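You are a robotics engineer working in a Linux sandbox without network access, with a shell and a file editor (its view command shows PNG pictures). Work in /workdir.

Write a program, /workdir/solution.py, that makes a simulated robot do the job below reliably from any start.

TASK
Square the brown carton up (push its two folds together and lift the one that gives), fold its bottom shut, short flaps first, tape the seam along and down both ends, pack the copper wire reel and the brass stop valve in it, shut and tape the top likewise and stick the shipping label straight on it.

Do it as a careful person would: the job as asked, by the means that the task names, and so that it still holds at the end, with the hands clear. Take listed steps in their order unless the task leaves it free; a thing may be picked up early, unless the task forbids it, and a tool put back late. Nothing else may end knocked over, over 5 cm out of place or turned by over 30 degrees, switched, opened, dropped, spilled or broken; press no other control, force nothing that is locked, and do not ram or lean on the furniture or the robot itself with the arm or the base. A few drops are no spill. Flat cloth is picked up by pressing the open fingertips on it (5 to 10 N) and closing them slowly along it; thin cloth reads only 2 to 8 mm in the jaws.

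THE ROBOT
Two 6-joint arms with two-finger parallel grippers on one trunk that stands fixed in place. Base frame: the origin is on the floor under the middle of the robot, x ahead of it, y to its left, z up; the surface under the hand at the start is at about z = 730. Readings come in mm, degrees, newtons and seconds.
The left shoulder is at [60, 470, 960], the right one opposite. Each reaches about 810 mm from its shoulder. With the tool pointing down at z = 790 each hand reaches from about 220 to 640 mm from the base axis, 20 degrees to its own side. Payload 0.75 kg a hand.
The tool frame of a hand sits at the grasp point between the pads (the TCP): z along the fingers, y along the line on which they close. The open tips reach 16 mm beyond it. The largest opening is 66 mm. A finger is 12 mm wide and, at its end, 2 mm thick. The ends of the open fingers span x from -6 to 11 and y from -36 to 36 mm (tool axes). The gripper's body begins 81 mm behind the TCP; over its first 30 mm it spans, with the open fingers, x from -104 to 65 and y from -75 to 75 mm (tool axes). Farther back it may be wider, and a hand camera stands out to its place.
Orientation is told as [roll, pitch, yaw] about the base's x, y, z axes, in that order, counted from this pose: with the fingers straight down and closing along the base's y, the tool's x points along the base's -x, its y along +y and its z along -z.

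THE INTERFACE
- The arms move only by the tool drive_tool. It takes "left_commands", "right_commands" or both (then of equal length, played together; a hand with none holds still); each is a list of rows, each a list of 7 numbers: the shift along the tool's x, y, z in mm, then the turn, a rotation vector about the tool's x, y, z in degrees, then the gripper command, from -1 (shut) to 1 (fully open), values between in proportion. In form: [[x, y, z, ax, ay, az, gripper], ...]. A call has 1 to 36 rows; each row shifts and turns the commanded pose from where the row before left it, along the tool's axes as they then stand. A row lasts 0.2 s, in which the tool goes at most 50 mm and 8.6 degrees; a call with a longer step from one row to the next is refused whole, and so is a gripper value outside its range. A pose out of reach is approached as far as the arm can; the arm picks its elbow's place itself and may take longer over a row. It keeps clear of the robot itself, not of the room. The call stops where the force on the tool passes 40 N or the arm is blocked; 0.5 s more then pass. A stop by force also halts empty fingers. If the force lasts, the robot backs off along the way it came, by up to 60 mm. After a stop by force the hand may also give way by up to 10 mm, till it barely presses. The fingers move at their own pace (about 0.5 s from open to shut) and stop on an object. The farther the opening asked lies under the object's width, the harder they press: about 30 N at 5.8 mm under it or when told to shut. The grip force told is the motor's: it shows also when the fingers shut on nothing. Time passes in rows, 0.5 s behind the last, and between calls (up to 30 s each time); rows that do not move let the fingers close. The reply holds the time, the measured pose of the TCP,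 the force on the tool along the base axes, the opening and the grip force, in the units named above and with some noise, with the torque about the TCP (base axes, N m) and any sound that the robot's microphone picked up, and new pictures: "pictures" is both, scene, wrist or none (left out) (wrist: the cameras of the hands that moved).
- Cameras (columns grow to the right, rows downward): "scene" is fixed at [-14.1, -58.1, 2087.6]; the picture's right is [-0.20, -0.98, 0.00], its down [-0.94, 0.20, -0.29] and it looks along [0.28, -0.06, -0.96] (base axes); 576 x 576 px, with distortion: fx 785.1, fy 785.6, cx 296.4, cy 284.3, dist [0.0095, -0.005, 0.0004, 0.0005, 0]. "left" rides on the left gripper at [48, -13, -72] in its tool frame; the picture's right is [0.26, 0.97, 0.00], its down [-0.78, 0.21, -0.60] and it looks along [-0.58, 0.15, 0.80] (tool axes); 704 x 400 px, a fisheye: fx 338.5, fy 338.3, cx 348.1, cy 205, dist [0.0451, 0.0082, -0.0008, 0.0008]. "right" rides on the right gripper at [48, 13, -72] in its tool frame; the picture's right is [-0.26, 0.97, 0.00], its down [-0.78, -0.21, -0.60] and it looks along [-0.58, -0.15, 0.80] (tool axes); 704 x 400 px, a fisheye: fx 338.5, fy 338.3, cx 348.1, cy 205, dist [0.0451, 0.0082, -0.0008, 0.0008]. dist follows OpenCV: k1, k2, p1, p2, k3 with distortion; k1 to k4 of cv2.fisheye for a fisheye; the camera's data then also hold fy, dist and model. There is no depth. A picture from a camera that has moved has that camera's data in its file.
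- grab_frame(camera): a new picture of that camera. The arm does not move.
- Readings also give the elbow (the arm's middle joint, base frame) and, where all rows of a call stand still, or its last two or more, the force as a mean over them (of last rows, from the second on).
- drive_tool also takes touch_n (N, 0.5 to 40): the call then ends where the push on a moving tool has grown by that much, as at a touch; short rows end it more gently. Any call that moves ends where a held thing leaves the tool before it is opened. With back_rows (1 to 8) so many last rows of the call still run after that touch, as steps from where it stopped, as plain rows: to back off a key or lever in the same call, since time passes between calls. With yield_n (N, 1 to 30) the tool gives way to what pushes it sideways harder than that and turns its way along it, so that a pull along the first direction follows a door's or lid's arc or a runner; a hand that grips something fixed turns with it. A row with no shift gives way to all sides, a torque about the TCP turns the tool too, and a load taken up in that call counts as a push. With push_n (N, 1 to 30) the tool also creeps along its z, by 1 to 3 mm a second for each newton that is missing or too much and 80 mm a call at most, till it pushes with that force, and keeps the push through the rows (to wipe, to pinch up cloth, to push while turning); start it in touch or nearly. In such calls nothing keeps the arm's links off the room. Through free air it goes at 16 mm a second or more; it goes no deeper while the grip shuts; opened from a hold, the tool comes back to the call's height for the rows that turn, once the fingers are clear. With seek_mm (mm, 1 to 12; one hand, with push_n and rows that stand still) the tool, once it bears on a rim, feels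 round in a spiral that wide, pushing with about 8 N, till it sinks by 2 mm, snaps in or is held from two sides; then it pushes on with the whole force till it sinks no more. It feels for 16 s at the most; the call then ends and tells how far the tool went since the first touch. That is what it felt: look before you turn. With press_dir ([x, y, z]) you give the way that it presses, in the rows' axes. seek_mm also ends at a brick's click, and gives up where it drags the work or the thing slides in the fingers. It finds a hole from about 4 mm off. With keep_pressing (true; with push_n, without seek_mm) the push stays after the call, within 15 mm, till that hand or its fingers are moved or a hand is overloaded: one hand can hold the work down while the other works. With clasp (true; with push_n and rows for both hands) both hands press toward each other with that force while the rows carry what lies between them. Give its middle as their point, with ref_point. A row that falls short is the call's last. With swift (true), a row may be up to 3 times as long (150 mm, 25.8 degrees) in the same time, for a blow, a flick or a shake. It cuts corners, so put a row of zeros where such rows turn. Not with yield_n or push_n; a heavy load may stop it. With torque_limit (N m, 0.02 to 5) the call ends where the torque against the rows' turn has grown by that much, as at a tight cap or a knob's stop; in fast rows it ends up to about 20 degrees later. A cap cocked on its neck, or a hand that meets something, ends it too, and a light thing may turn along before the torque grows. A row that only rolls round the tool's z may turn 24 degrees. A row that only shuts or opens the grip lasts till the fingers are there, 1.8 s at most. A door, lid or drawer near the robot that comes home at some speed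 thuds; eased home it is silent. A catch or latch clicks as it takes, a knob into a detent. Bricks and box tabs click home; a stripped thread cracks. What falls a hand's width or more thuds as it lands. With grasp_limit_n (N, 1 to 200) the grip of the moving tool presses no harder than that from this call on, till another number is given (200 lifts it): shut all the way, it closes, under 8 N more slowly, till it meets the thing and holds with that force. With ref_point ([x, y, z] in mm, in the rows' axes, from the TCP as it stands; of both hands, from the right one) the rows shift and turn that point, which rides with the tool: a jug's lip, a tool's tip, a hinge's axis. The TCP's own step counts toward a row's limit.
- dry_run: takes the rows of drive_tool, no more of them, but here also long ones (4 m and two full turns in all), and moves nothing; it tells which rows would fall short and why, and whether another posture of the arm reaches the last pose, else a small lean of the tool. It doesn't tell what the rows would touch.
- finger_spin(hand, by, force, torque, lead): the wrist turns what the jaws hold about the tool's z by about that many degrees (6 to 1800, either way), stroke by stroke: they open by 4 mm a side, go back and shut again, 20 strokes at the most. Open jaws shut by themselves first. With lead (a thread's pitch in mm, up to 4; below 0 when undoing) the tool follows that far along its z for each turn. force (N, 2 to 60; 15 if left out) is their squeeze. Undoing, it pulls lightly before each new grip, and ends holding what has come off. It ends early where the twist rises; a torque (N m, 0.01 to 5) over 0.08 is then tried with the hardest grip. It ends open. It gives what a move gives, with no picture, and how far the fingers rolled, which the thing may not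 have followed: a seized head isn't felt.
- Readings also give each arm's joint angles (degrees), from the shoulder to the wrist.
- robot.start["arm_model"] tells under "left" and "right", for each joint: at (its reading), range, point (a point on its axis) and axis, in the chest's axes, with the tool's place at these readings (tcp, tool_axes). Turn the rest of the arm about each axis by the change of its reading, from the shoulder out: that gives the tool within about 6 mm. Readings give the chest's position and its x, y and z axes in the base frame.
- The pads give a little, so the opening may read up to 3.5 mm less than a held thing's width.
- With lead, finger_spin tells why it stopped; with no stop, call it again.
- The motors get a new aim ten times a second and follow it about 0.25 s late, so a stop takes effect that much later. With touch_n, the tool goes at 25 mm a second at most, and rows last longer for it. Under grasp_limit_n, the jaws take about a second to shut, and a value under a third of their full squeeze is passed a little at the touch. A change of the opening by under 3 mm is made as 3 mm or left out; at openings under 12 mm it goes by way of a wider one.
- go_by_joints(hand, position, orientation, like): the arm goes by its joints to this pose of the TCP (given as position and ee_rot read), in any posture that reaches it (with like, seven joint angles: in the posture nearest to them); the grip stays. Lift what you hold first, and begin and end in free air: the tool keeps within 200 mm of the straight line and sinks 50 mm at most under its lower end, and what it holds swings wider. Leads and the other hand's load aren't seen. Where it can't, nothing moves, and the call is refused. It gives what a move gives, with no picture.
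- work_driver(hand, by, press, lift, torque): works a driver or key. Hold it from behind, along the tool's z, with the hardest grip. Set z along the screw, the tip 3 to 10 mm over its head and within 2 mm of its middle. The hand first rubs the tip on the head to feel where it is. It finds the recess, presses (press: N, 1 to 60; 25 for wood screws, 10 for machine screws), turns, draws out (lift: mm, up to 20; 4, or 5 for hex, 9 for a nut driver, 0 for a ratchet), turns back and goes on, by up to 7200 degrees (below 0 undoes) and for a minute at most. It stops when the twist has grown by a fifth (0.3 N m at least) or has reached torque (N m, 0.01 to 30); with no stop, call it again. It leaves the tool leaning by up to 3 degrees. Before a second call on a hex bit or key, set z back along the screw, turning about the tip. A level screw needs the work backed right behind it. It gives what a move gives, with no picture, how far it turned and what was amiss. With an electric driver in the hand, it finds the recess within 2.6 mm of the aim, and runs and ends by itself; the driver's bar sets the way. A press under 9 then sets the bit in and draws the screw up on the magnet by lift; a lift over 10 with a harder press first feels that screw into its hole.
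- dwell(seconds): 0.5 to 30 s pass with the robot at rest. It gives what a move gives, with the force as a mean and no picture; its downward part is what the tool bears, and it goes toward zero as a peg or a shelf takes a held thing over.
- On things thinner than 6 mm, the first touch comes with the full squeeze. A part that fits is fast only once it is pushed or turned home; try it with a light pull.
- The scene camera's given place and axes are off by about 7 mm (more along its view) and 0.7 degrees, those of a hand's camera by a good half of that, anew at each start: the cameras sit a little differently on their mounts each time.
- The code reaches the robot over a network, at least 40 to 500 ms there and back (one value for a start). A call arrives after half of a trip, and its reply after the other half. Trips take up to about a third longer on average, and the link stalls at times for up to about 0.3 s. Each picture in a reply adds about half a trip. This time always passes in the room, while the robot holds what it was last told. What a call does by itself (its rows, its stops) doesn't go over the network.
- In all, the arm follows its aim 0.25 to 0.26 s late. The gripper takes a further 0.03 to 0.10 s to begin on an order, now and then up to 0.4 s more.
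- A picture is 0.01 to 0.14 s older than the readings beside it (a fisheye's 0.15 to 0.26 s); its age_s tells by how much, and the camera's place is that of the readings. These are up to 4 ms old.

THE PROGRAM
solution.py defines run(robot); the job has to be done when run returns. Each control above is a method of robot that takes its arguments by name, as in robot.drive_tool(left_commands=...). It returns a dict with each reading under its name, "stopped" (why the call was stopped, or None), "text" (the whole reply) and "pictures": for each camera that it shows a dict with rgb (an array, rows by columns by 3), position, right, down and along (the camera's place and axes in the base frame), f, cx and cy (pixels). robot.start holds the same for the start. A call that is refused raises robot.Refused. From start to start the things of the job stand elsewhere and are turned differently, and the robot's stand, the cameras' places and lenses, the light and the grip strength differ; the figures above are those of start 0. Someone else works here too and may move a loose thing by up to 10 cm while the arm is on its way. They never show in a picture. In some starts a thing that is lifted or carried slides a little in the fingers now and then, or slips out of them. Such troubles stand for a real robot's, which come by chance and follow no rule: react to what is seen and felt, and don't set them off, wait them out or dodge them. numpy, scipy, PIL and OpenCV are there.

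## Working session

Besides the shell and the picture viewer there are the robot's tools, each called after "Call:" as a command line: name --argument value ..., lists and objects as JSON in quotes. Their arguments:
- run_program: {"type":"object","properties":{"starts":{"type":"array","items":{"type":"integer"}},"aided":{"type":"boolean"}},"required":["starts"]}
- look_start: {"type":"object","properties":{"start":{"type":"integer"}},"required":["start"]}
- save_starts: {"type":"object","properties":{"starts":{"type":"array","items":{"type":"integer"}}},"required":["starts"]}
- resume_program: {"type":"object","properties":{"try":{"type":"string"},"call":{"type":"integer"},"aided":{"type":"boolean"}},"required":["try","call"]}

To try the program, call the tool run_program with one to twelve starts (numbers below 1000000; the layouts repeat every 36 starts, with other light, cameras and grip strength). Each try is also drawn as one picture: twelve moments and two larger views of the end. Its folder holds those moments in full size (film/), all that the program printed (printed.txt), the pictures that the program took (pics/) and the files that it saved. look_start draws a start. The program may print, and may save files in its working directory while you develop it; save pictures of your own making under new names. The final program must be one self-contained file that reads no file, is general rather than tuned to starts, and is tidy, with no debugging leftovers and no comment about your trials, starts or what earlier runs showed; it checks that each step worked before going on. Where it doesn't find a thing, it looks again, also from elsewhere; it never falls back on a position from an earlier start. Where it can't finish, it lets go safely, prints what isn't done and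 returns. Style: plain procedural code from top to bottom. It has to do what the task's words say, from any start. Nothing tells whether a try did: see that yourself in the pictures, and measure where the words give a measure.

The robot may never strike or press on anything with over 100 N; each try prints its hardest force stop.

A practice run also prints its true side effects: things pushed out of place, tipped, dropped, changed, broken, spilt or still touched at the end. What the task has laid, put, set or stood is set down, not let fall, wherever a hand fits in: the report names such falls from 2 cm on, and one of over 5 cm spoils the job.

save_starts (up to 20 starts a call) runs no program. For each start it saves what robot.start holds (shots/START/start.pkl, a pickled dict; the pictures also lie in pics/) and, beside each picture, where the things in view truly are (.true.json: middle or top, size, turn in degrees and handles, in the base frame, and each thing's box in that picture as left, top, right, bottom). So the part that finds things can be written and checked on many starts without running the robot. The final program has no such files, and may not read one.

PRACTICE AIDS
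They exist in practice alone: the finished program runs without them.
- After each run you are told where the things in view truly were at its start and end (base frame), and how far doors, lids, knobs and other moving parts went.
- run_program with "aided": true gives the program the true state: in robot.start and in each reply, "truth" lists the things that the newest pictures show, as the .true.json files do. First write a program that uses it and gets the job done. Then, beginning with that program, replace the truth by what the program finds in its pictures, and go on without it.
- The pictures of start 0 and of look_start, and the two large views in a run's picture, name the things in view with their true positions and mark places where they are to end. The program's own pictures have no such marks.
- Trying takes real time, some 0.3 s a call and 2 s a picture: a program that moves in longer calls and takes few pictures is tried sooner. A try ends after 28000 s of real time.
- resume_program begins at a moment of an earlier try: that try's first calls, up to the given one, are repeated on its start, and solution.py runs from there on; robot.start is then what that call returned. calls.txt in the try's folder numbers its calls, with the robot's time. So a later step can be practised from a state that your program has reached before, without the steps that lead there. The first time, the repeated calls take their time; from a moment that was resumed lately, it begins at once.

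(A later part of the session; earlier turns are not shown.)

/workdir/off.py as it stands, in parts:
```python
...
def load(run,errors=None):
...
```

```bash
cd /workdir; cat src/b_camera.py src/c_find.py
```

```text
# ---------------------------------------------------------------- cameras

def project(view, points):
    """The pixels at which a view shows the points."""
    x, y, z = np.moveaxis((points - view["pose"][0]) @ view["pose"][1], -1, 0)
    k = view["dist"]
    if view["model"] == "fisheye":
        r = np.hypot(x, y) + 1e-9
        t = np.minimum(np.arctan2(r, z), 1.5)
        scale = t * np.polyval([*k[3::-1], 1], t * t) / r
    else:
        z = np.maximum(z, 1)
        r2 = np.minimum((x * x + y * y) / z**2, 1)
        scale = (1 + r2 * (k[0] + r2 * k[1])) / z
    return np.stack([view["cx"] + view["f"] * x * scale, view["cy"] + view["fy"] * y * scale], -1)


def rays(view, pixels):
    """The directions, in the camera's axes, that it sees at the pixels."""
    d = (pixels - [view["cx"], view["cy"]]) / [view["f"], view["fy"]]
    t = r = norm(d) + 1e-9
    fisheye = view["model"] == "fisheye"
    for _ in range(8):
        t = r / np.polyval([*view["dist"][3 if fisheye else 1::-1], 1], t * t)
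    t = t if fisheye else np.arctan(t)
    return np.column_stack([d * (np.sin(t) / r)[:, None], np.cos(t)])


def displaced(pose, error):
    return pose[0] + error[:3], Rotation.from_rotvec(error[3:], degrees=True).as_matrix() @ pose[1]


def camera_pose(view, errors):
    """Where a view was truly taken from. The errors are those of each arm's joints, shoulder and camera mount,
    and those of the scene camera, six of each."""
    if view["camera"] == "scene":
        return displaced(view["given"], errors[36:])
    hand = view["camera"]
    offset, shoulder, mount = errors[:36].reshape(2, 3, 6)[HANDS.index(hand)]
    p, axes = forward(hand, view["joints"][hand], SHOULDER[hand])
    mount = displaced((axes.T @ (view["given"][0] - p), axes.T @ view["given"][1]), mount)
    p, axes = forward(hand, view["joints"][hand] + offset, displaced(SHOULDER[hand], shoulder))
    return p + axes @ mount[0], axes @ mount[1]


def adopt(errors):
    STATE["errors"] = errors
    for hand, (offset, shoulder, _) in zip(HANDS, errors[:36].reshape(2, 3, 6)):
        ARM[hand].update(offset=offset, shoulder=displaced(SHOULDER[hand], shoulder))


def unhidden(view):
    """The part of a picture that neither arm covers."""
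    free = np.ones(view["rgb"].shape[:2], np.uint8)
    for hand in HANDS:
        q = view["joints"][hand] + ARM[hand]["offset"]
        p, axes = forward(hand, q)
        parts = [finger[k:k + 12] for finger in fingers(view["jaws"][hand]) for k in range(0, 24, 6)]
        parts += [shell(-28, 28, *sorted([s * view["jaws"][hand] / 2, s * (view["jaws"][hand] / 2 + 22)]), -70, -48, 8)
                  for s in (1, -1)]
        parts = [part @ axes.T + p for part in parts + ARM[hand]["carried"]]
        if hand != view["camera"]:
            parts += [middle + (shell(-1, 1, -1, 1, -1, 1, 0.5) * half) @ turn.T
                      for middle, turn, half in arm_solids(hand, q)[1:]]
        for part in parts:
            part = part[unit(part - view["pose"][0]) @ view["pose"][1][:, 2] > 0.1]
            if len(part) > 2:
                cv2.fillConvexPoly(free, cv2.convexHull(project(view, part).astype(np.int32)), 0)
    return cv2.erode(free, np.ones((13, 13)), borderValue=0)


def settle_view(view):
    view["pose"] = camera_pose(view, STATE["errors"])
    view["free"] = unhidden(view)
    return view


def photograph(*cameras):
    views = []
    for camera in cameras:
        picture = call("grab_frame", camera=camera)["pictures"][camera]
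        u, _, v = np.linalg.svd(np.column_stack([picture["right"], picture["down"], picture["along"]]))
        views.append(settle_view(dict(picture, camera=camera, given=(np.array(picture["position"]), u @ v),
                                      joints={hand: read_joints(hand) for hand in HANDS},
                                      jaws={hand: opening(hand) for hand in HANDS})))
    return views


def features(view):
    sift = cv2.SIFT_create(contrastThreshold=0.012)
    grey = cv2.resize(cv2.cvtColor(view["rgb"], cv2.COLOR_RGB2GRAY), None, fx=2, fy=2, interpolation=cv2.INTER_CUBIC)
    points, marks = sift.detectAndCompute(grey, cv2.resize(view["free"], None, fx=2, fy=2))
    best = [k for k in np.argsort([-point.response for point in points]) if 2.5 < points[k].size < 24][:1000]
    if not best:
        return np.zeros((0, 3)), np.zeros((0, 128))
    pixels = (np.array([points[k].pt for k in best]) - 0.75) / 2
    return rays(view, pixels), np.sqrt(marks[best] / marks[best].sum(1, keepdims=True))


def match(views, found, slack):
    """Follows features from view to view; gives each sighting's view, point and direction."""
    first = np.cumsum([0] + [len(directions) for directions, _ in found])
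    links = [np.zeros((2, 0), int)]
    for i, j in zip(*np.triu_indices(len(views), 1)):
        base = views[j]["pose"][0] - views[i]["pose"][0]
        if norm(base) < 20 or min(len(found[i][0]), len(found[j][0])) < 2:
            continue
        a, b = (found[k][0] @ views[k]["pose"][1].T for k in (i, j))
        possible = (np.abs(unit(np.cross(base, a)) @ b.T) < slack) & ((a @ base)[:, None] > b @ base)
        unlike = np.where(possible, 1 - found[i][1] @ found[j][1].T, 1)
        partner, (least, second) = unlike.argmin(1), np.partition(unlike, 1, axis=1)[:, :2].T
        good = np.flatnonzero((least < np.minimum(0.55 * second, 0.1))
                              & (unlike.argmin(0)[partner] == np.arange(len(a))))
        if len(good) < 12:
            continue
        pa, pb = found[i][0][good], found[j][0][partner[good]]
        agree = cv2.findEssentialMat(pa[:, :2] / pa[:, 2:], pb[:, :2] / pb[:, 2:], np.eye(3), cv2.RANSAC, 0.999, 0.005)[1]
        if agree is not None and (agree > 0).sum() >= 10:
            good = good[agree.ravel() > 0]
            links.append(np.array([first[i] + good, first[j] + partner[good]]))
    links = np.hstack(links)
    track = connected_components(coo_matrix((np.ones(links.shape[1]), links), (first[-1], first[-1])), False)[1]
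    seen = np.bincount(track)[track] >= 2
    return (np.repeat(np.arange(len(views)), np.diff(first))[seen], np.unique(track[seen], return_inverse=True)[1],
            np.vstack([directions for directions, _ in found])[seen])


def total(index, values):
    sums = np.zeros((index.max() + 1, *values.shape[1:]))
    np.add.at(sums, index, values)
    return sums


def adjust(views, sightings, errors, tolerances):
    """Bundle adjustment of the errors; also gives by how many pixels each sighting misses."""
    camera, point, direction = sightings
    likely = np.r_[np.tile(np.r_[0.7, 0.4, 0.4, 2, 1.2, 1.8, np.repeat([2, 0.3, 4, 0.3], 3)], 2), np.repeat([6, 0.5], 3)]
    cloud = None
    for tolerance in tolerances:
        (p, axes), *nudged = [[np.array(part) for part in zip(*[camera_pose(view, errors + nudge) for view in views])]
                              for nudge in 1e-3 * np.eye(43, 42, -1)]
        motion = 1e3 * np.stack([np.hstack([p2 - p, Rotation.from_matrix(axes2 @ axes.transpose(0, 2, 1)).as_rotvec()])
                                 for p2, axes2 in nudged], -1)
        ray = np.einsum("nij,nj->ni", axes[camera], direction)
        if cloud is None:
            across = np.eye(3) - ray[:, :, None] * ray[:, None]
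            cloud = np.linalg.solve(total(point, across) + 1e-4 * np.eye(3),
                                    total(point, across @ p[camera, :, None]) + 1e-4 * np.c_[[600, 0, TABLE]])[..., 0]
        sight = cloud[point] - p[camera]
        miss = 340 * (unit(sight) - ray)
        weight = (1 / (tolerance**2 + norm(miss)**2))[:, None, None]
        by_point = 340 * (np.eye(3) - unit(sight)[:, :, None] * unit(sight)[:, None]) / norm(sight)[:, None, None]
        by_error = np.concatenate([-by_point, 340 * np.cross(np.eye(3), ray[:, None])], 2) @ motion[camera]
        both = np.concatenate([by_error, miss[:, :, None]], 2)
        coupling = total(point, weight * by_point @ both)
        solved = np.linalg.solve(total(point, weight * by_point @ by_point) + 1e-5 * np.eye(3), coupling)
        normal = (weight * both).reshape(-1, 43).T @ both.reshape(-1, 43)
        normal -= coupling.reshape(-1, 43).T @ solved.reshape(-1, 43)
        step = -np.linalg.solve(normal[:42, :42] + np.diag(likely**-2), normal[:42, 42] + errors / likely**2)
        errors, cloud = errors + step, cloud - solved @ np.r_[step, 1]
    return errors, norm(miss)


def calibrate(views):
    """Finds the errors of the joints' readings and of the cameras' mounts from what the views have in common."""
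    found = [features(view) for view in views]
    for slack, tolerances in ((0.15, (20, 20, 10, 5, 3, 2, 1, 1)), (0.01, (3, 2, 1, 1, 0.7, 0.7))):
        sightings = match(views, found, slack)
        if len(sightings[0]) < 100:
            return False
        errors, miss = adjust(views, sightings, STATE["errors"], tolerances)
        adopt(errors)
        for view in views:
            settle_view(view)
    agreeing = np.bincount(sightings[0][miss < 1], minlength=len(views))
    return all(sum(n > 20 for n, view in zip(agreeing, views) if view["camera"] == hand) >= 5 for hand in HANDS)


# ---------------------------------------------------------------- finding things
# A shape is a list of marks (cue, weight, points, tangents) in the thing's own axes, and the solids that hide them.
# A place is (x, y, z, yaw).

def sample(picture, pixels):
    flat = pixels.reshape(-1, 2).astype(np.float32)
    padded = np.resize(flat, (len(flat) // 1000 + 1, 1000, 2))
    values = cv2.remap(picture, padded, None, cv2.INTER_LINEAR)
    return values.reshape(-1, *picture.shape[2:])[:len(flat)].reshape(pixels.shape[:-1] + picture.shape[2:])


def brightness(view):
    return np.log(cv2.GaussianBlur(view["rgb"].astype(np.float32), (0, 0), 0.7) + 8)


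def learn_colours(views):
    """Notes the table's colour in each camera; all colours are judged against it."""
    points = grid(np.arange(300, 640, 10), np.arange(-560, 300, 10), [TABLE])
    for camera in (*HANDS, "scene"):
        colours = [sample(brightness(view), project(view, points))[sample(view["free"], project(view, points)) > 0]
                   for view in views if view["camera"] == camera]
        STATE[camera + " colour"] = np.median(np.vstack(colours), 0)


def ramp(value, start, end):
    return np.clip((value - start) / (end - start), 0, 1)


def edge_map(view):
    """Thin edges, each as the cosine and sine of twice its direction."""
    gx, gy = (cv2.Sobel(brightness(view), cv2.CV_32F, k, 1 - k, scale=1 / 8) for k in (1, 0))
    twice = np.dstack([(gy * gy - gx * gx).mean(2), -2 * (gx * gy).mean(2)])
    power = norm(twice) + 1e-12
    angle = np.arctan2(twice[..., 1], twice[..., 0]) / 2
    here, across = np.dstack(np.indices(power.shape)[::-1]), np.dstack([-np.sin(angle), np.cos(angle)])
    crest = (power >= sample(power, here + across)) & (power > sample(power, here - across)) & (view["free"] > 0)
    return twice * (crest / (power + 0.012**2))[..., None]


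def cue_map(view, cue, blur):
    """How far each pixel shows a cue, blurred over so many pixels."""
    maps = view.setdefault("maps", {})
    if not maps:
        r, g, b = np.moveaxis(brightness(view) - STATE[view["camera"] + " colour"], -1, 0)
        grey, light = ramp(b - r, 0.2, 0.35), ramp((r + g + b) / 3, 0, 0.2)
        maps.update(red=ramp(r - g, 0.15, 0.35), yellow=ramp(g - b, 0.08, 0.22), grey=grey, white=grey * light,
                    dark=grey * (1 - light), edge=edge_map(view))
    if (cue, blur) not in maps:
        smooth = cv2.GaussianBlur(maps[cue].astype(np.float32), (0, 0), blur)
        maps[cue, blur] = np.tanh(3.5 * blur * smooth) if cue == "edge" else smooth
    return maps[cue, blur]


def hidden(points, eye, solids):
    covered = np.zeros(len(points), bool)
    for middle, axes, half in solids:
        start, way = (points - middle) @ axes, (eye - points) @ axes + 1e-9
        bounds = np.sort([(0.4 - half - start) / way, (half - 0.4 - start) / way], axis=0)
        covered |= np.maximum(bounds[0].max(1), 0) < np.minimum(bounds[1].min(1), 1)
    return covered


def agreement(views, shape, places, blur):
    """How well the views show a shape at each of the places, from 0 to 1; the blur is in mm."""
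    marks, solids = shape
    middle = places.mean(0)
    turns = Rotation.from_rotvec(places[:, 3:] * Z, degrees=True).as_matrix().transpose(0, 2, 1)
    sums = np.zeros((len(marks), 2, len(places)))
    for view in views:
        eye = (view["pose"][0] - middle[:3]) @ rot(Z, middle[3])
        for k, (cue, _, points, tangents) in enumerate(marks):
            seen = ~hidden(points, eye, solids)
            if not seen.any():
                continue
            spots = points[seen] @ turns + places[:, None, :3]
            pixels = project(view, spots)
            scale = view["f"] / norm(eye - points.mean(0))
            value = sample(cue_map(view, cue, 1.5 ** round(np.log(max(blur * scale, 1)) / np.log(1.5))), pixels)
            if tangents is not None:
                u, v = np.moveaxis(unit(project(view, spots + tangents[seen] @ turns) - pixels + 1e-9), -1, 0)
                value = value[..., 0] * (u * u - v * v) + value[..., 1] * 2 * u * v
            weight = sample(view["free"], pixels) * scale / len(points)
            sums[k] += (weight * value).sum(1), weight.sum(1)
    weights = np.array([mark[1] for mark in marks])
    return weights @ (sums[:, 0] / (sums[:, 1] + 0.15)) / weights[weights > 0].sum()


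def refine(views, shape, place, step, turn):
    """Climbs from a place to the best one near it, in ever finer steps."""
    while True:
        for _ in range(4):
            places = place + grid([0, -1, 1], [0, -1, 1], [0], [0, -1, 1]) * [step, step, 0, turn]
            scores = agreement(views, shape, places, step)
            place = places[scores.argmax()]
            if scores.argmax() == 0:
                break
        if step < 0.6:
            return place, scores.max()
        step, turn = step / 2, turn / 2


def search(views, shape, near, span, swing, step=8):
    """The best place for a shape within span (x, y) and swing of a given one, and its score."""
    turn = min(25, np.degrees(1.3 * step / max(norm(mark[2][:, :2]).max() for mark in shape[0])))
    steps = [np.arange(-(reach // k), reach // k + 1) * k for reach, k in zip([*span, swing], (step, step, turn))]
    shifts = grid(steps[0], steps[1], [0], [0])
    places = [near + shifts + [0, 0, 0, yaw] for yaw in steps[2]]
    sparse = [(cue, weight, points[::3], None if tangents is None else tangents[::3])
              for cue, weight, points, tangents in shape[0]], shape[1]
    scores = np.hstack([agreement(views, sparse, batch, step / 2) for batch in places])
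    places, found = np.vstack(places), []
    for _ in range(3):
        best = places[scores.argmax()]
        found.append(refine(views, shape, best, step / 2, turn / 2 * (swing > 0)))
        scores[norm((places - best) * [1, 1, 0, step / turn]) < 2.5 * step] = -1
    return max(found, key=lambda pair: pair[1])


def patch(cue, weight, xs, ys, z):
    return cue, weight, grid(xs, ys, [z]), None


def ring(cue, weight, radius, z, middle=(0, 0)):
    angles = np.arange(0, 360, 15)
    tangents = heading(angles + 90) if cue == "edge" else None
    return cue, weight, radius * heading(angles) + [*middle, z], tangents


def lines(weight, segments, pitch=8):
    counts = [max(1, round(norm(np.subtract(b, a)) / pitch)) for a, b in segments]
    points = [np.linspace(a, b, 2 * n + 1)[1::2] for (a, b), n in zip(segments, counts)]
    return "edge", weight, np.vstack(points), np.repeat([unit(np.subtract(b, a)) for a, b in segments], counts, 0)


def rectangle(x0, x1, y0, y1, z):
    corners = [(x0, y0, z), (x1, y0, z), (x1, y1, z), (x0, y1, z)]
    return list(zip(corners, corners[1:] + corners[:1]))


def flat_carton():
    """The flat carton: x from its left fold at -112 to its right one at 262."""
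    cuts, creases = [((-112, -47, 6), (-112, 47, 6)), ((262, -51, 13), (262, 51, 13))], [((40, -47, 13), (40, 47, 13))]
    for s in (1, -1):
        for (x0, z0), (x1, z1), hinge in (((-108, 8), (38, 13), 47), ((43, 13), (258.5, 13), 51)):
            corners = [(x, s * y, z) for x, y, z in ((x0, hinge, z0), (x0, hinge + 76, z0), (x1, hinge + 76, z1),
                                                     (x1, hinge, z1))]
            cuts += zip(corners, corners[1:])
            creases.append((corners[0], corners[3]))
    return [lines(3, cuts), lines(1, creases)], []


LABEL_MARGIN = np.r_[-35:-31:2, 33:37:2]
VALVE_ENDS = np.r_[-33:-18:4, 21:36:4]
SHAPES = {
    "flat carton": flat_carton(),
    "reel": ([ring("grey", 1, 12, 38), ring("grey", 2, 22, 38), ring("grey", -2, 35, 38), ring("edge", 3, 27, 38),
              ring("red", 1, 5, 17)], []),
    "valve": ([ring("red", 3, 14, 39), ring("red", -2, 24, 39), ring("edge", 2, 16, 39),
               patch("yellow", 3, VALVE_ENDS, [-7, 0, 7], 19), patch("yellow", -2, VALVE_ENDS, [-26, 26], 19)], []),
    "gun": ([ring("red", 2, 30, 53, (36, 8)), ring("yellow", 1, 46, 53, (36, 8)), ring("red", -1, 46, 53, (36, 8)),
             ring("edge", 2, 37.5, 53, (36, 8)), ring("edge", 1, 55, 53, (36, 8)), ring("edge", 1, 12.5, 53, (141, -51)),
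             patch("red", 2, np.arange(-145, -30, 10), [-22, -13], 45), lines(1, rectangle(-152, -25, -27, -8, 44))], []),
    "label": ([patch("white", 2, LABEL_MARGIN, np.arange(-50, 55, 10), 75), lines(3, rectangle(-38, 38, -57, 57, 75)),
               patch("dark", 1, [-48, 48], np.arange(-15, 75, 8), 75), patch("dark", 1, np.arange(-40, 45, 8), [68], 75),
               patch("white", -1, np.arange(-40, 45, 8), [-66, 66], 75)], []),
}
REGIONS = {  # where to search first: the middle, and how far from it in x, y and yaw
    "flat carton": ((430, -100, TABLE, -90), (170, 230), 50), "gun": ((480, -470, TABLE, 0), (180, 270), 50),
    "reel": ((420, 150, TABLE, 0), (220, 320), 0), "valve": ((420, 150, TABLE, 0), (220, 320), 90),
    "label": ((530, 150, TABLE, -90), (180, 240), 60),
}


def best_views(views, place, count):
    """The views that show a place best: nearest, most from above and least covered."""
    points = place[:3] + grid(*[np.arange(-60, 61, 20)] * 2, [30])
    worth = [sample(view["free"], project(view, points)).mean() * view["f"] * (view["pose"][0] - place[:3])[2]
             / norm(view["pose"][0] - place[:3])**2 for view in views]
    return [views[k] for k in np.argsort(worth)[::-1][:count] if worth[k] > 0]
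```

```bash
cd /workdir; cat src/e_look.py src/dev.py mk.py last.sh tl.py off.py; cat e17.py; ls runs | tail -20
```

```text
# ---------------------------------------------------------------- looking

SURVEY = [[29, -12, 131, 108, 23, 11], [24, 30, 73, 25, 72, -91], [49, 9, 107, -51, 64, -85], [25, -17, 131, -52, 46, -83],
          [-11, -8, 107, 32, 74, -26], [-43, 1, 130, 68, 97, -23], [-1, 18, 76, 39, 93, 32], [22, 34, 54, 3, 83, 34],
          [36, 36, 52, 27, 88, 44]]
ASIDE = [0, -10, 95, 0, 85, 0]
LEAST_SCORE = {"flat carton": 0.38, "reel": 0.45, "valve": 0.42, "gun": 0.55, "label": 0.55}
CARTON = {}  # the standing carton: its place, waist, shear, the angles of its upper flaps, and whether it lies on its end


def look_around(swing=0):
    """Pictures of the whole table from all sides; swing turns the first joint, for other views than before."""
    views = []
    for k, q in enumerate(np.add(SURVEY, swing * np.eye(6)[0])):
        if min(gap(*outline(hand, q), obstacles()) for hand in HANDS) > 20:
            travel(q, q)
            views += photograph(*HANDS, *["scene"] * (k in (4, 5)))
    return views


def viewpoint(hand, target, eyes):
    """Joint angles at which a hand's camera looks at the target between the open jaws, from the first eye that it can."""
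    lens, sight = np.array([48, -13 * SIDE[hand], -72]), frame([-0.44, 0.11 * SIDE[hand], 0.91], X)
    turns = [(target + eye, frame(-eye, -Z) @ rot(Z, roll) @ sight.T) for eye in eyes for roll in (0, 30, -30, 60, -60, 180)]
    pose = choose([(eye - axes @ lens, axes) for eye, axes in turns],
                  lambda pose: margins(hand, [pose], 66, obstacles()), "to look from")
    return entry(hand, [pose])


def look_at(target, hands=HANDS, swing=0, height=230):
    """Pictures of a place by the hands, each from the side of its shoulder, and by the scene camera."""
    goals = {}
    for hand in hands:
        home = heading(azimuth(SHOULDER[hand][0] - target) - SIDE[hand] * swing)
        goals[hand] = viewpoint(hand, target, [reach * home + height * Z for reach in (170, 220, 280, 340, 420, 500)])
        set_jaws(hand, 66, 0)
    travel(**goals)
    return photograph(*hands, "scene")


def spot(name, views):
    """Searches the views for a thing, first where it was, and notes where it is."""
    searches = [(THINGS[name], (16, 16), 10), (THINGS[name], (110, 110), REGIONS[name][2])] if name in THINGS else []
    for near, span, swing in searches + [REGIONS[name]]:
        place, score = search(views, SHAPES[name], np.array(near, float), span, swing, 9 if name in ("reel", "valve") else 11)
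        if score > LEAST_SCORE[name]:
            note(name, place)
            return True
    return False


def find(name, views):
    """Where a thing is, by these views or else by more."""
    if not spot(name, views) and not any(spot(name, look_around(swing)) for swing in (-8, 8)):
        raise Trouble(f"the {name} is nowhere to be seen")
    return THINGS[name]


def plates(waist, shear, flaps, lying=False):
    """The wall, the upper flap and the lower flap of each side, in the carton's own axes."""
    sides = []
    for side, angle in enumerate(flaps):
        hinge, inward = side_of(np.zeros(4), waist, side, shear)
        length, height = (146, 93) if side < 2 else (216, 101)
        sides.append([solid(hinge - height / 2 * Z, (4, length + 8, height), frame(Z, inward))])
        for start, up, bend in ((hinge, Z, angle), (hinge - height * Z, -Z, 0 if waist == UPSIDE_DOWN else 90)):
            along = cos(bend) * up + sin(bend) * inward
            sides[-1].append(solid(start + 38 * along, (4, length, 76), frame(along, cos(bend) * inward - sin(bend) * up)))
    turn = rot(Y, -90 * lying)
    return [[(turn @ (middle - waist * Z) + (114 if lying else waist) * Z, turn @ axes, half) for middle, axes, half in side]
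            for side in sides]


def note_carton(**found):
    CARTON.update(found)
    place = CARTON["place"]
    blocks = sum(plates(CARTON["waist"], CARTON["shear"], CARTON["flaps"], CARTON["lying"]), [])
    ROOM["carton"] = [(own(place, middle), rot(Z, place[3]) @ axes, half) for middle, axes, half in blocks]


def look_at_carton():
    views = look_at(own(CARTON["place"], (CARTON["waist"] + 50) * Z))
    measure_carton(views)
    return views


# ================================================================ DEV
import pickle, glob, os, time, traceback, base64, zlib
np.set_printoptions(precision=0, suppress=True, linewidth=200)
DEV = {'log': [], 'truth': {}, 'moves': 0, 'marks': [], 'cases': [], 'stop': None, 'resume': None}
def say(*a): print(*a, file=open('say.txt', 'a'))
_call = call
def _note(r, control):
    for t in r.get('truth') or []: DEV['truth'][t['name'].replace('brown carton ', '')] = dict(t, t=r.get('time_s', STATE.get('reply', r).get('time_s')))
    DEV['log'].append(dict({k: v for k, v in r.items() if k not in ('pictures', 'arm_model')}, control=control, arm={h: dict(ARM[h]) for h in HANDS}, errors=STATE.get('errors'),
                           carton=pickle.loads(pickle.dumps(CARTON)), pics={k: {a: b for a, b in v.items() if a != 'rgb'} for k, v in (r.get('pictures') or {}).items()}))
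def call(control, **arguments):
    r = _call(control, **arguments)
    DEV['moves'] += 1
    _note(r, control)
    if r.get('stopped') or r.get('heard') or 'out of reach' in r.get('text', ''): say(f"   #{DEV['moves']} t{r['time_s']}", (r.get('stopped') or '')[:120], r.get('heard') or '', 'REACH ' + r['text'][:200] if 'out of reach' in r['text'] else '')
    return r
def T(n): return DEV['truth'][n]
def dump():
    pickle.dump({k: DEV[k] for k in ('log', 'marks', 'cases', 'truth')}, open('log.pkl', 'wb'))
def checkpoint(tag):
    s = {k: v for k, v in STATE.items() if k not in ('robot', 'reply')}
    pickle.dump(dict(STATE=s, ARM=ARM, ROOM=ROOM, THINGS=THINGS, CARTON=CARTON, truth=DEV['truth'], moves=DEV['moves'], tag=tag), open(f'cp_{tag}.pkl', 'wb'))
    say(f"== {tag} call {DEV['moves']} t{STATE['reply']['time_s']}")
def restore(robot, blob):
    d = pickle.loads(zlib.decompress(base64.b64decode(blob)))
    STATE.update(d['STATE'], robot=robot, reply=robot.start)
    for k, v in (('ARM', ARM), ('ROOM', ROOM), ('THINGS', THINGS), ('CARTON', CARTON)): v.clear(); v.update(d[k])
    DEV.update(truth=d['truth'], moves=d['moves'])
    return d['tag']
NAMES = {'flat carton': 'brown carton', 'gun': 'red tape gun', 'reel': 'copper wire reel', 'valve': 'brass stop valve', 'label': 'shipping label'}
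def true_carton(tr=None, state=None):
    tr = tr or DEV['truth']; state = state or CARTON
    f, b = np.array(tr['brown carton']['centre']), np.array(tr['back wall']['centre']); O = (f + b) / 2
    end = 'bottom' if state['waist'] == UPSIDE_DOWN else 'top'
    if state['lying']: return dict(place=np.r_[O[:2], TABLE, wrap(azimuth(f - b) - 90, 180)], shear=0, flaps=np.full(4, 90.), z=O[2])
    yaw = wrap(tr['brown carton']['yaw'], 180); flaps = np.zeros(4)
    for n in ('left', 'right', 'front', 'back'):
        t = tr.get(f'{n} {end} flap')
        if t is None: continue
        d = (t['pivot'] - O) @ rot(Z, yaw); flaps[int(d[0] < 0) if n in ('left', 'right') else 2 + int(d[1] < 0)] = t['now']
    return dict(place=np.r_[O[:2], TABLE, yaw], shear=wrap(azimuth(f - b) - yaw - 90, 180), flaps=flaps, z=O[2])
def brief(c): return f"{c['place'][[0, 1]].round(1).tolist()} yaw {c['place'][3]:.1f} sh {c['shear']:.0f} fl {np.array(c['flaps'])}" + (f" z{c['z'] - TABLE:.0f}" if 'z' in c else '')
_measure = globals().get('measure_carton')
def measure_carton(views):
    before = brief(CARTON)
    if _measure and not DEV.get('cheat'):
        try: _measure(views)
        finally:
            if DEV['truth']: say('   seen', brief(CARTON), f"sc {STATE.get('score', 0):.2f}", '\n   true', brief(true_carton()))
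            else: say('   seen', brief(CARTON), f"sc {STATE.get('score', 0):.2f}")
    else:
        c = true_carton(); say('   expected', before, '\n   true    ', brief(c)); c.pop('z'); note_carton(**c)
_spot = spot
def spot(name, views):
    ok = _spot(name, views); t = DEV['truth'].get(NAMES[name])
    say(f"   spot {name} {ok and THINGS[name][[0, 1, 3]]}", f"err {np.r_[THINGS[name][:2] - t['centre'][:2], wrap(THINGS[name][3] - t['yaw'], 180)].round(1).tolist()}" if ok and t else '', f"sc {STATE.get('score', 0):.2f}")
    return ok
_search = search
def search(*a, **k):
    r = _search(*a, **k); STATE['score'] = r[1]; return r
def traced(name, after=lambda r, *a: ''):
    f = globals()[name]
    def g(*a, **k):
        r = f(*a, **k); say(f"   {name} #{DEV['moves']}", after(r, *a)); return r
    globals()[name] = g
traced('work_place', lambda r, *a: f"{r[[0, 1, 3]]} m{STATE['margin']:.0f}")
traced('squaring_place', lambda r, *a: f"{r[[0, 1, 3]]} m{STATE['margin']:.0f}")
traced('span', lambda r: f"{r:.1f}")
traced('feel_table', lambda r, *a: STATE['errors'][[8, 26]].round(1).tolist())
for _n in ('slide', 'take_gun', 'lay_strip', 'put_gun_back', 'pick', 'set_down', 'quarter_turn'): traced(_n, lambda r, *a: f"w {opening(LEFT)} {opening(RIGHT)}")
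def run(robot):
    _note(robot.start, 'start')
    first = restore(robot, DEV['resume']) if DEV['resume'] else (wake(robot), 0)[1]
    try:
        for k, (words, step) in enumerate(STEPS):
            if k < first: continue
            checkpoint(k)
            if k == DEV['stop']: break
            step()
        else: checkpoint(len(STEPS))
    except Exception as e: say('ERR', ''.join(traceback.format_exception(e)[-4:])[-900:])
    finally: dump()
"""mk.py [RUN TAG] [key=value ...] [extra.py ...] -> solution.py (dev build)"""
import sys,glob,base64,zlib,pickle
a=sys.argv[1:];s=''.join(open(f).read() for f in sorted(glob.glob('/workdir/src/[a-z]_*.py')))+open('/workdir/src/dev.py').read()
if a and a[0][:3].isdigit():
    run=glob.glob(f'/workdir/runs/{a[0]}*')[0];b=open(f'{run}/cp_{a[1]}.pkl','rb').read();a=a[2:]
    s+=f"DEV['resume'] = {base64.b64encode(zlib.compress(b))!r}\n";print('resume',run[9:],'call',pickle.loads(b)['moves'])
for x in a: s+=f"DEV[{x.split('=')[0]!r}] = {x.split('=')[1]}\n" if '=' in x else open(x).read()
compile(s,'solution.py','exec');open('/workdir/solution.py','w').write(s)
R=$(ls -d runs/* | tail -1); echo $R; cat $R/say.txt | cut -c1-${1:-230}
"""tl.py RUN A B [x y z]: actual and aimed place of each arm's point over calls A..B"""
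exec(open('/workdir/off.py').read())
run=glob.glob(f'/workdir/runs/{sys.argv[1]}*')[0];D=pickle.load(open(run+'/log.pkl','rb'));reset()
cps=sorted(pickle.load(open(f,'rb'))['moves'] for f in glob.glob(run+'/cp_*.pkl'));first=cps[0] if cps and cps[0]>2 else 0
np.set_printoptions(precision=0)
for i,r in enumerate(D['log']):
    n=i+first
    if not int(sys.argv[2])<=n<=int(sys.argv[3]) or r['control'] in('grab_frame','start'): continue
    STATE['reply']=r;o=f"#{n} t{r['time_s']:.0f}"
    for h in HANDS:
        ARM[h].update(r['arm'][h]);pt=np.array(sys.argv[4:7],float) if len(sys.argv)>4 else ARM[h]['point'];p,R=aimed(h);a=actual(h,pt)
        o+=f" | {h[0]} {a} d{a-p-R@pt} F{ARM[h]['push']} w{opening(h):.0f}"
    print(o)
"""offline helpers: exec this, then V=load(run)"""
import glob,json,pickle,sys,time
for f in sorted(glob.glob('/workdir/src/[a-z]_*.py')): exec(compile(open(f).read(),f,'exec'))
np.set_printoptions(precision=1,suppress=True,linewidth=200)
def reset():
    adopt(np.zeros(42))
    for h in HANDS: ARM[h].update(offset=np.zeros(6),jaws=66,point=TIP,load=(0,TIP),carried=[])
def load(run,errors=None):
    reset();D=pickle.load(open(f'/workdir/runs/{run}/log.pkl','rb'));V=[];truth={};pics={}
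    if errors is not None: adopt(errors)
    for f in sorted(glob.glob(f'/workdir/runs/{run}/pics/*.json')):
        if 'true' in f: continue
        c=json.load(open(f));pics[(f.split('_')[-1][:-5],*np.round(c['position'],1),c['age_s'])]=f[:-5]+'.png'
    for i,r in enumerate(D['log']):
        if 'left_position' in r: STATE['reply']=r
        for t in r.get('truth') or []: truth[t['name'].replace('brown carton ','')]=t
        if r['control']!='grab_frame': continue
        for n,p in r['pics'].items():
            f=pics[(n,*np.round(p['position'],1),p['age_s'])]
            u,_,v=np.linalg.svd(np.column_stack([p['right'],p['down'],p['along']]))
            for h in HANDS: ARM[h]['carried']=r['arm'][h]['carried']
            V.append(settle_view(dict(p,rgb=cv2.imread(f)[:,:,::-1].copy(),camera=n,given=(np.array(p['position']),u@v),joints={h:read_joints(h) for h in HANDS},jaws={h:opening(h) for h in HANDS},file=f,index=i,truth=dict(truth))))
    return V,truth
def sheet(tiles,cols,scale=1,out='/workdir/v/m.png'):
    tiles=[np.dstack([t]*3) if t.ndim==2 else t for t in tiles]
    h=max(t.shape[0] for t in tiles);w=max(t.shape[1] for t in tiles);W=np.zeros((h*((len(tiles)+cols-1)//cols),w*cols,3),np.uint8)
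    for k,t in enumerate(tiles): W[k//cols*h:k//cols*h+t.shape[0],k%cols*w:k%cols*w+t.shape[1]]=t
    cv2.imwrite(out,cv2.resize(W[:,:,::-1],None,fx=scale,fy=scale,interpolation=cv2.INTER_AREA))
def main(robot):
    GRIP['left']=GRIP['right']=.2
    def hands(M,e,n,gap,bl,br):
        RL=frame(cos(bl)*e-sin(bl)*n,x=-sin(bl)*e-cos(bl)*n);RR=frame(-cos(br)*e-sin(br)*n,x=sin(br)*e-cos(br)*n)
        return (M-e*gap/2-RL@[-3,0,16],RL),(M+e*gap/2-RR@[-3,0,16],RR)
    diag=lambda th:np.sqrt(220**2+150**2+2*220*150*cos(th))
    def report():
        pl,Rl=pose('left');pr,Rr=pose('right');a=pl+Rl@[-3,0,16];b=pr+Rr@[-3,0,16];O=(np.array(T('brown carton')['centre'])+T('back wall')['centre'])/2
        say(f'      gap {np.linalg.norm(a-b):.1f} diag {diag(T("left wall")["now"]):.1f} th {T("left wall")["now"]} box-mid {O-(a+b)/2}')
    def path(rows,**kw):
        W=[]
        for th,od,x,y,h,roll,yaw,bl,br in rows:
            e=dirn(yaw); n=rot(-e,roll)@Z
            W.append(hands(np.array([x,y,738.+h]),e,n,diag(th)-2*od,bl,br))
        go([w[0] for w in W],[w[1] for w in W],pictures='scene',**kw);report()
    path([(100,8,400,-55,180,0,-90,20,20),(135,8,390,-55,200,0,-90,15,15)],step=10,turn=4)
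    path([(135,22,390,-55,235,0,-90,15,15)],step=8,turn=4)
    path([(135,22,390,-55,235,45,-90,10,10)],step=12,turn=5)
    path([(135,22,390,-55,235,90,-90,5,5)],step=12,turn=5)
    take(robot.dwell(seconds=8));snap('scene');report()
    path([(135,22,400,-70,170,90,-127,-20,5)],step=12,turn=5)
    path([(135,22,400,-70,121,90,-127,-20,5)],step=6,turn=5)
    for th in (130,110,90,70):
        path([(th,0,400,-70,119,90,-127,-20,5)],step=8)
    path([(50,0,400,-70,119,90,-127,-20,5)],step=10)
    O,e,s=box(); say(O,azim(e),azim(s))
048_start1
049_start1
050_start1
051_start1
052_start1
053_start1
053_start12
053_start16
053_start21
053_start23
053_start24
053_start25
053_start26
053_start32
053_start34
053_start4
053_start8
054_start1
055_start1
056_start1
```

```bash
cd /workdir; cat e12.py; cat runs/022_start1/say.txt | cut -c1-260; cat runs/056_start1/say.txt | cut -c1-200; python3 tl.py 056 44 70 -3 0 16
```

```text
def main(robot):
    t=T('brown carton'); a=t['yaw']; u=np.array([cos(a),sin(a),0]); v=np.cross(Z,u)
    c=np.array([*t['centre'][:2],TABLE]); A=c-110*u+7*Z; C=c+260*u+9.5*Z
    def hands(M,e,n,gap,bl,br):
        RL=frame(cos(bl)*e-sin(bl)*n,x=-sin(bl)*e-cos(bl)*n);RR=frame(-cos(br)*e-sin(br)*n,x=sin(br)*e-cos(br)*n)
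        return (M-e*gap/2-RL@[-3,0,16],RL),(M+e*gap/2-RR@[-3,0,16],RR)
    diag=lambda th:np.sqrt(220**2+150**2+2*220*150*cos(th))
    def report():
        pl,Rl=pose('left');pr,Rr=pose('right');d=np.linalg.norm(pl+Rl@[-3,0,16]-pr-Rr@[-3,0,16]);say(f'      gap {d:.1f} diag {diag(T("left wall")["now"]):.1f} th {T("left wall")["now"]}')
    M=(A+C)/2-6*v
    goj(*hands(M+130*Z,u,Z,390,65,65),grip={'left':0.2,'right':0.2},pictures='both')
    go(*hands(M+25*Z,u,Z,388,65,65),step=20)
    go(*hands(M,u,Z,384,65,65),step=6)
    go(*hands(M,u,Z,350,65,65),step=4,lead=False)
    def path(rows,**kw):
        W=[]
        for th,od,el,h,roll,bl,br,dx in rows:
            Rr=rot(-u,roll); e=cos(el)*u+sin(el)*Z; n=Rr@(cos(el)*Z-sin(el)*u)
            W.append(hands(M+h*Z+dx*X,e,n,diag(th)-2*od,bl,br))
        go([w[0] for w in W],[w[1] for w in W],**kw);report()
    path([(2,27,0,0,0,65,65,0)],step=4,lead=False)
    path([(10,27,4,14,0,65,65,0),(20,26,9,28,0,65,65,0)],step=4,lead=False)
    path([(40,22,16,50,0,65,65,0),(60,16,24,68,0,60,65,0)],step=8,pictures='both')
    path([(70,14,15,100,0,45,55,-20),(75,13,0,150,0,30,35,-50)],step=12,turn=4,pictures='both')
    path([(75,13,0,170,45,25,25,-70),(75,13,0,150,90,20,20,-80)],step=12,turn=4,pictures='both')
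    path([(75,13,0,126,90,20,20,-80),(100,11,0,126,90,20,20,-80)],step=8,pictures='both')
    for th in (110,120,130):
        path([(th,10,0,126,90,20,20,-80)],step=6,still=3)
    for th in (115,100,90):
        path([(th,6,0,119,90,20,20,-80)],step=6,still=2)
    path([(70,0,0,119,90,20,20,-80)],step=6,still=3,pictures='both')
    for i in range(2): take(robot.dwell(seconds=10));say(state())
#1 3.9  |l [464. 149. 881.] e[-2. -1. -3.] F[-1.  2.  3.] w40 |r [ 464. -259.  881.] e[-2. -1. -3.] F[ 7.  2. -3.] w40  lw=2 rton[470.  20. 732.]y-90t0 rw=2
#2 6.1  |l [464. 148. 776.] e[-2. -0. -2.] F[ 0. -0.  3.] w40 |r [ 464. -258.  776.] e[-2.  2. -2.] F[ 1. -0.  2.] w40  lw=2 rton[470.  20. 732.]y-90t0 rw=2
#3 7.8  |l [464. 146. 751.] e[ 0. -0. -1.] F[-5.  3.  3.] w40 |r [ 464. -256.  751.] e[-3.  6. -1.] F[-5. -1.  4.] w40  lw=2 rton[470.  20. 732.]y-90t0 rw=2
#4 9.4  |l [464. 129. 751.] e[ 8. 10. -1.] F[-6.  9.  5.] w40 |r [ 464. -239.  751.] e[ 3. -7. -1.] F[-6. -8.  4.] w40  lw=2 rton[472.  23. 732.]y-91t0 rw=2
#5 11.1  |l [464. 112. 751.] e[19. 28. -1.] F[-7. 18.  9.] w40 |r [ 464. -222.  751.] e[ 12. -24.  -2.] F[ -5. -15.   7.] w40  lw=2 rton[482.  23. 732.]y-91t0 rw=2
      gap 367.8 diag 369.9 th 2.0
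#6 14.8  |l [464. 111. 753.] e[23. 26. -1.] F[-7. 15. 13.] w40 |r [ 464. -217.  805.] e[  8. -29. -17.] F[  1. -11.  -4.] w40  lw=14 rton[487.  18. 735.]y-91t1 rw=14
      gap 365.6 diag 367.3 th 14.0
#7 17.7  |l [464.  92. 754.] e[22. 19. 13.] F[-13.  16.  24.] w40 |r [ 464. -191.  881.] e[ 4. -9.  0.] F[-6. -7.  2.] w40  ft=1 lw=66 rton[487. -12. 744.]y-92t6 rw=66
      gap 311.9 diag 311.8 th 66.5
#8 21.4  |l [414.  96. 894.] e[ 2.  4. -9.] F[ 6. -1. -5.] w40 |r [ 414. -205.  895.] e[ 0. -3. -1.] F[ 2. -2.  1.] w40  ft=1 lw=84 rton[427.  -8. 819.]y-90t31 rw=84
      gap 277.5 diag 277.9 th 84.5
#9 27.8  |l [387.  96. 888.] e[ 5.  5. -2.] F[1. 1. 3.] w40 |r [ 387. -206.  888.] e[ 1. -4. -1.] F[-1. -2.  1.] w39  ft=1 lw=76 rt=1 rton[382.  -6. 840.]y-109t41 rw=76
      gap 278.9 diag 294.2 th 76.3
#10 30.3  |l [387.  72. 864.] e[ 5.  3. -3.] F[-4.  5.  4.] w40 |r [ 387. -182.  864.] e[ 1. -0. -1.] F[-5. -4.  3.] w39  ft=1 lw=104 rt=1 rton[406. -24. 806.]y-97t41 rw=104
      gap 224.9 diag 234.4 th 104.0
#11 32.2  |l [387.  61. 864.] e[11.  8.  2.] F[-6. 10.  7.] w41 |r [ 387. -171.  864.] e[0. 1. 2.] F[-6. -5.  6.] w40  ft=1 lw=112 rt=1 rton[410. -27. 808.]y-99t44 rw=112
      gap 206.8 diag 214.4 th 112.2
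#12 34.3  |l [387.  48. 864.] e[17. 12.  4.] F[-4. 11.  8.] w41 |r [ 387. -158.  864.] e[2. 1. 3.] F[-3. -4.  6.] w40  ft=1 lw=122 rt=1 rton[414. -34. 809.]y-100t45 rw=122
      gap 186.2 diag 190.3 th 121.7
#13 36.1  |l [387.  35. 864.] e[17. 10.  2.] F[-3.  8.  6.] w40 |r [ 387. -145.  864.] e[2. 0. 1.] F[-5. -6.  4.] w39  ft=1 lw=135 rton[412. -50. 808.]y-102t44 rw=135
      gap 159.7 diag 155.7 th 135.0
#14 38.2  |l [387.  59. 857.] e[ 2.  3. -5.] F[ 4. -2. -3.] w40 |r [ 387. -169.  857.] e[-2. -1. -1.] F[ 1. -0.  1.] w39  ft=1 lw=120 rton[403. -41. 801.]y-96t39 rw=120
      gap 199.1 diag 196.0 th 119.5
#15 40.1  |l [387.  77. 857.] e[-0.  2. -9.] F[ 5. -3. -7.] w40 |r [ 387. -187.  857.] e[-2. -1. -4.] F[ 3.  1. -3.] w39  ft=1 lw=104 rton[399. -26. 801.]y-97t36 rw=104
      gap 235.3 diag 233.2 th 104.5
#16 41.5  |l [387.  88. 857.] e[-1.  2. -8.] F[ 5. -2. -6.] w40 |r [ 387. -198.  857.] e[-3. -0. -4.] F[ 3.  1. -6.] w39  ft=1 lw=95 rton[396. -17. 804.]y-99t34 rw=95
      gap 257.0 diag 255.0 th 95.1
#17 43.8  |l [387. 114. 857.] e[-1.  2. -6.] F[ 3. -2. -5.] w40 |r [ 387. -224.  857.] e[-1.  0. -3.] F[ 5.  2. -5.] w39  ft=1 lw=71 rton[403.   1. 782.]y-96t27 rw=71
      gap 307.4 diag 304.5 th 70.7
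ft=1 lw=70 rton[399.   1. 779.]y-94t26 rw=70
ft=1 lw=70 rton[399.   1. 780.]y-94t26 rw=70
== 1 call 33 t58.3
   work_place #33 [ 400. -110.    0.] m25
   spot flat carton [471.  19. -90.] err [0.9, -0.7, 0.0] sc 0.60
   squaring_place #37 [430.  10. -95.] m15
   slide #40 w 0.0 0.0
   spot flat carton [437.  14. -94.] err [0.9, -0.9, -0.3] sc 0.54
== 2 call 44 t75.7
   feel_table #47 [-2.3, -1.2]
   span #49 368.3
   span #50 346.6
   span #54 116.2
ERR Traceback (most recent call last):
  File "solution.py", line 1604, in run
    step()
    ~~~~^^
  File "solution.py", line 1283, in square_up
    raise Trouble("the carton has slipped from between the hands")
<run_path>.Trouble: the carton has slipped from between the hands

#45 t79 | l [439. 135. 807.] d[-0.  1.  2.] F[0. 0. 0.] w40 | r [ 409. -256.  804.] d[-1. -1. -1.] F[0. 0. 0.] w40
#46 t80 | l [436. 137. 747.] d[-4.  3. -2.] F[0. 0. 0.] w40 | r [ 408. -257.  747.] d[-3. -2. -2.] F[0. 0. 0.] w40
#47 t82 | l [439. 136. 737.] d[-1.  2.  5.] F[ 0.  0. -4.] w38 | r [ 409. -257.  736.] d[-2. -3.  4.] F[ 0.  0. -4.] w38
#48 t85 | l [443. 127. 735.] d[4. 6. 1.] F[0. 0. 0.] w40 | r [ 413. -242.  737.] d[ 1. -0.  2.] F[0. 0. 0.] w40
#49 t87 | l [444. 125. 736.] d[5. 1. 2.] F[ -1. -15.   0.] w40 | r [ 415. -242.  738.] d[3. 3. 4.] F[ 1. 15.  0.] w40
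#50 t94 | l [441. 106. 740.] d[ 4. -2.  4.] F[-1. -9.  2.] w40 | r [ 416. -228.  829.] d[ 3. -0. -3.] F[ 1.  9. -2.] w40
#51 t102 | l [373. -49. 972.] d[-27. -19.   3.] F[  0. -11.   0.] w40 | r [ 385. -171.  974.] d[-15.  19.   5.] F[-0. 11.  0.] w40
#52 t103 | l [367. -54. 983.] d[-33. -24.   4.] F[  0. -14.   0.] w40 | r [ 381. -166.  984.] d[-19.  24.   5.] F[-0. 14.  0.] w40
#53 t108 | l [368. -53. 984.] d[-32. -23.   1.] F[  0. -14.   0.] w40 | r [ 382. -168.  984.] d[-18.  22.   1.] F[ 0. 14.  0.] w40
#54 t116 | l [367. -53. 982.] d[-33. -23.  -1.] F[  0. -14.   0.] w40 | r [ 381. -168.  983.] d[-19.  22.  -0.] F[ 0. 14.  0.] w40
```

```bash
cd /workdir; python3 - <<'E'
import pickle
D=pickle.load(open('runs/056_start1/log.pkl','rb'))
for k,v in D['truth'].items(): print(k, {a:b for a,b in v.items() if a not in('name','box','boxes')})
E
ls runs/056_start1 runs/056_start1/film; cat mont.py
```

```text
brown carton {'centre': [399.0, -8.0, 732.0], 'size': [220.0, 101.0, 4.0], 'yaw': -87.0, 'tilt': 0, 'foot_top_z': [730.0, 733.0], 't': 116.2}
copper wire reel {'centre': [317.0, 237.0, 749.0], 'size': [54.0, 54.0, 38.0], 'yaw': 128.0, 'tilt': 0, 'foot_top_z': [730.0, 768.0], 't': 116.2}
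inside {'top': [354.0, -10.0, 808.0], 'size': [208.0, 138.0], 'yaw': -87.0, 't': 116.2}
brass stop valve {'centre': [433.0, 316.0, 750.0], 'size': [72.0, 32.0, 41.0], 'yaw': -51.0, 'tilt': 0, 'foot_top_z': [730.0, 771.0], 't': 116.2}
shipping label {'centre': [565.0, 255.0, 805.0], 'size': [76.0, 114.0, 0.0], 'yaw': -90.0, 'tilt': 0, 'foot_top_z': [804.0, 806.0], 't': 116.2}
front bottom flap {'centre': [310.0, -13.0, 732.0], 'handles': [[279.0, 21.0, 732.0]], 'moves': 'turns', 'axis': [-0.06, 1.0, 0.0], 'pivot': [348.0, -10.0, 732.0], 'now': 0.2, 'shut_open': [90.0, 0.0], 't': 116.2}
left bottom flap {'centre': [311.0, 46.0, 789.0], 'handles': [[282.0, 28.0, 806.0]], 'moves': 'turns', 'axis': [0.04, -0.7, 0.71], 'pivot': [349.0, 49.0, 789.0], 'now': 0.1, 'shut_open': [90.0, 0.0], 't': 116.2}
back bottom flap {'centre': [316.0, -117.0, 843.0], 'handles': [[288.0, -155.0, 843.0]], 'moves': 'turns', 'axis': [0.06, -1.0, 0.0], 'pivot': [354.0, -115.0, 843.0], 'now': 0.0, 'shut_open': [90.0, 0.0], 't': 116.2}
left wall {'centre': [396.0, 51.0, 789.0], 'moves': 'turns', 'axis': [-1.0, -0.06, 0.0], 'pivot': [399.0, -2.0, 841.0], 'now': 45.5, 'shut_open': [90.0, 0.0], 't': 116.2}
back wall {'centre': [405.0, -112.0, 843.0], 'moves': 'turns', 'axis': [-1.0, -0.06, 0.0], 'pivot': [411.0, -222.0, 841.0], 'now': 134.5, 'shut_open': [90.0, 0.0], 't': 116.2}
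terminal block {'centre': [407.0, 433.0, 748.0], 'size': [36.0, 18.0, 16.0], 'yaw': -90.0, 'tilt': 0, 'foot_top_z': [740.0, 756.0], 't': 93.7}
terminal cover {'centre': [531.0, 436.0, 751.0], 'size': [50.0, 32.0, 22.0], 'yaw': -90.0, 'tilt': 0, 'foot_top_z': [740.0, 762.0], 't': 36.1}
left top flap {'centre': [480.0, 56.0, 789.0], 'handles': [[510.0, 58.0, 788.0]], 'moves': 'turns', 'axis': [-0.04, 0.7, -0.71], 'pivot': [442.0, 54.0, 789.0], 'now': 0.1, 'shut_open': [90.0, 0.0], 't': 116.2}
front top flap {'centre': [488.0, -3.0, 732.0], 'handles': [[517.0, -1.0, 732.0]], 'moves': 'turns', 'axis': [0.06, -1.0, 0.0], 'pivot': [450.0, -5.0, 732.0], 'now': 0.2, 'shut_open': [90.0, 0.0], 't': 116.2}
shaft cap {'centre': [469.0, 475.0, 746.0], 'size': [22.0, 22.0, 13.0], 'yaw': -90.0, 'tilt': 0, 'foot_top_z': [740.0, 753.0], 't': 33.4}
label feeder {'centre': [591.0, 255.0, 767.0], 'size': [120.0, 118.0, 75.0], 'yaw': -90.0, 'tilt': 0, 'foot_top_z': [730.0, 805.0], 't': 116.2}
red tape gun {'centre': [494.0, -358.0, 759.0], 'size': [307.0, 125.0, 58.0], 'yaw': 5.0, 'tilt': 0, 'foot_top_z': [730.0, 788.0], 'handles': [[402.0, -383.0, 759.0]], 't': 116.2}
back top flap {'centre': [494.0, -107.0, 843.0], 'handles': [[523.0, -106.0, 843.0]], 'moves': 'turns', 'axis': [-0.06, 1.0, 0.0], 'pivot': [455.0, -109.0, 843.0], 'now': -0.0, 'shut_open': [90.0, 0.0], 't': 116.2}
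speed knob {'centre': [593.0, 420.0, 748.0], 'size': [24.0, 24.0, 16.0], 'yaw': -90.0, 'tilt': 0, 'foot_top_z': [740.0, 756.0], 't': 36.1}
right wall {'centre': [470.0, -165.0, 734.0], 'moves': 'turns', 'axis': [-1.0, 0.0, 0.0], 'pivot': [470.0, -90.0, 733.0], 'now': 2.0, 'shut_open': [90.0, 0.0], 't': 36.1}
right top flap {'centre': [555.0, -165.0, 734.0], 'handles': [[585.0, -165.0, 734.0]], 'moves': 'turns', 'axis': [0.0, -1.0, 0.03], 'pivot': [517.0, -165.0, 734.0], 'now': -0.0, 'shut_open': [90.0, 0.0], 't': 17.9}
right bottom flap {'centre': [385.0, -165.0, 734.0], 'handles': [[355.0, -141.0, 734.0]], 'moves': 'turns', 'axis': [0.0, 1.0, -0.03], 'pivot': [423.0, -165.0, 734.0], 'now': -0.0, 'shut_open': [90.0, 0.0], 't': 38.6}
thumb nut {'centre': [407.0, 530.0, 747.0], 'size': [25.0, 25.0, 14.0], 'yaw': 90.0, 'tilt': 0, 'foot_top_z': [740.0, 754.0], 't': 33.4}
motor parts board {'centre': [500.0, 502.0, 735.0], 'size': [212.0, 250.0, 10.0], 'yaw': -90.0, 'tilt': 0, 'foot_top_z': [730.0, 740.0], 't': 33.4}
ball bearing {'centre': [469.0, 585.0, 745.0], 'size': [32.0, 32.0, 10.0], 'yaw': -90.0, 'tilt': 0, 'foot_top_z': [740.0, 750.0], 't': 29.8}
backing plate {'centre': [395.0, -581.0, 749.0], 'size': [154.0, 131.0, 38.0], 'yaw': -90.0, 'tilt': 0, 'foot_top_z': [730.0, 768.0], 't': 29.8}
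capacitor {'centre': [593.0, 475.0, 766.0], 'size': [25.0, 24.0, 52.0], 'yaw': -90.0, 'tilt': 0, 'foot_top_z': [740.0, 792.0], 't': 36.1}
carton leaflet {'centre': [819.0, -45.0, 863.0], 'size': [420.0, 193.0, 265.0], 'yaw': -90.0, 'tilt': 0, 'foot_top_z': [730.0, 995.0], 't': 65.8}
runs/056_start1:
calls.txt
cp_1.pkl
cp_2.pkl
film
film.png
log.pkl
pics
printed.txt
say.txt
solution.py

runs/056_start1/film:
00_0s.png
01_6s.png
02_20s.png
03_26s.png
04_39s.png
05_57s.png
06_72s.png
07_76s.png
08_94s.png
09_102s.png
10_116s.png
11_116s.png
import sys
from PIL import Image, ImageDraw
def mont(files,out,cols=2,scale=1,rot=False,crop=None):
    ims=[Image.open(f).convert('RGB') for f in files]
    if crop: ims=[i.crop(crop) for i in ims]
    ims=[i.rotate(180) if (rot and i.size[0]==704) else i for i in ims]
    ims=[i.resize((int(i.size[0]*scale),int(i.size[1]*scale)),Image.LANCZOS) for i in ims]
    w=max(i.size[0] for i in ims);h=max(i.size[1] for i in ims)
    W=Image.new('RGB',(w*cols,h*((len(ims)+cols-1)//cols)))
    for k,i in enumerate(ims):
        ImageDraw.Draw(i).text((3,3),files[k].split('/')[-1],fill=(0,255,255))
        W.paste(i,((k%cols)*w,(k//cols)*h))
    W.save(out)
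if __name__=='__main__':
    import argparse
    a=argparse.ArgumentParser();a.add_argument('f',nargs='+');a.add_argument('-o',default='v/m.png');a.add_argument('-c',type=int,default=2);a.add_argument('-s',type=float,default=1);a.add_argument('-r',action='store_true');a.add_argument('-k',default=None)
    a=a.parse_args();mont(a.f,a.o,a.c,a.s,a.r,tuple(map(int,a.k.split(','))) if a.k else None)
```

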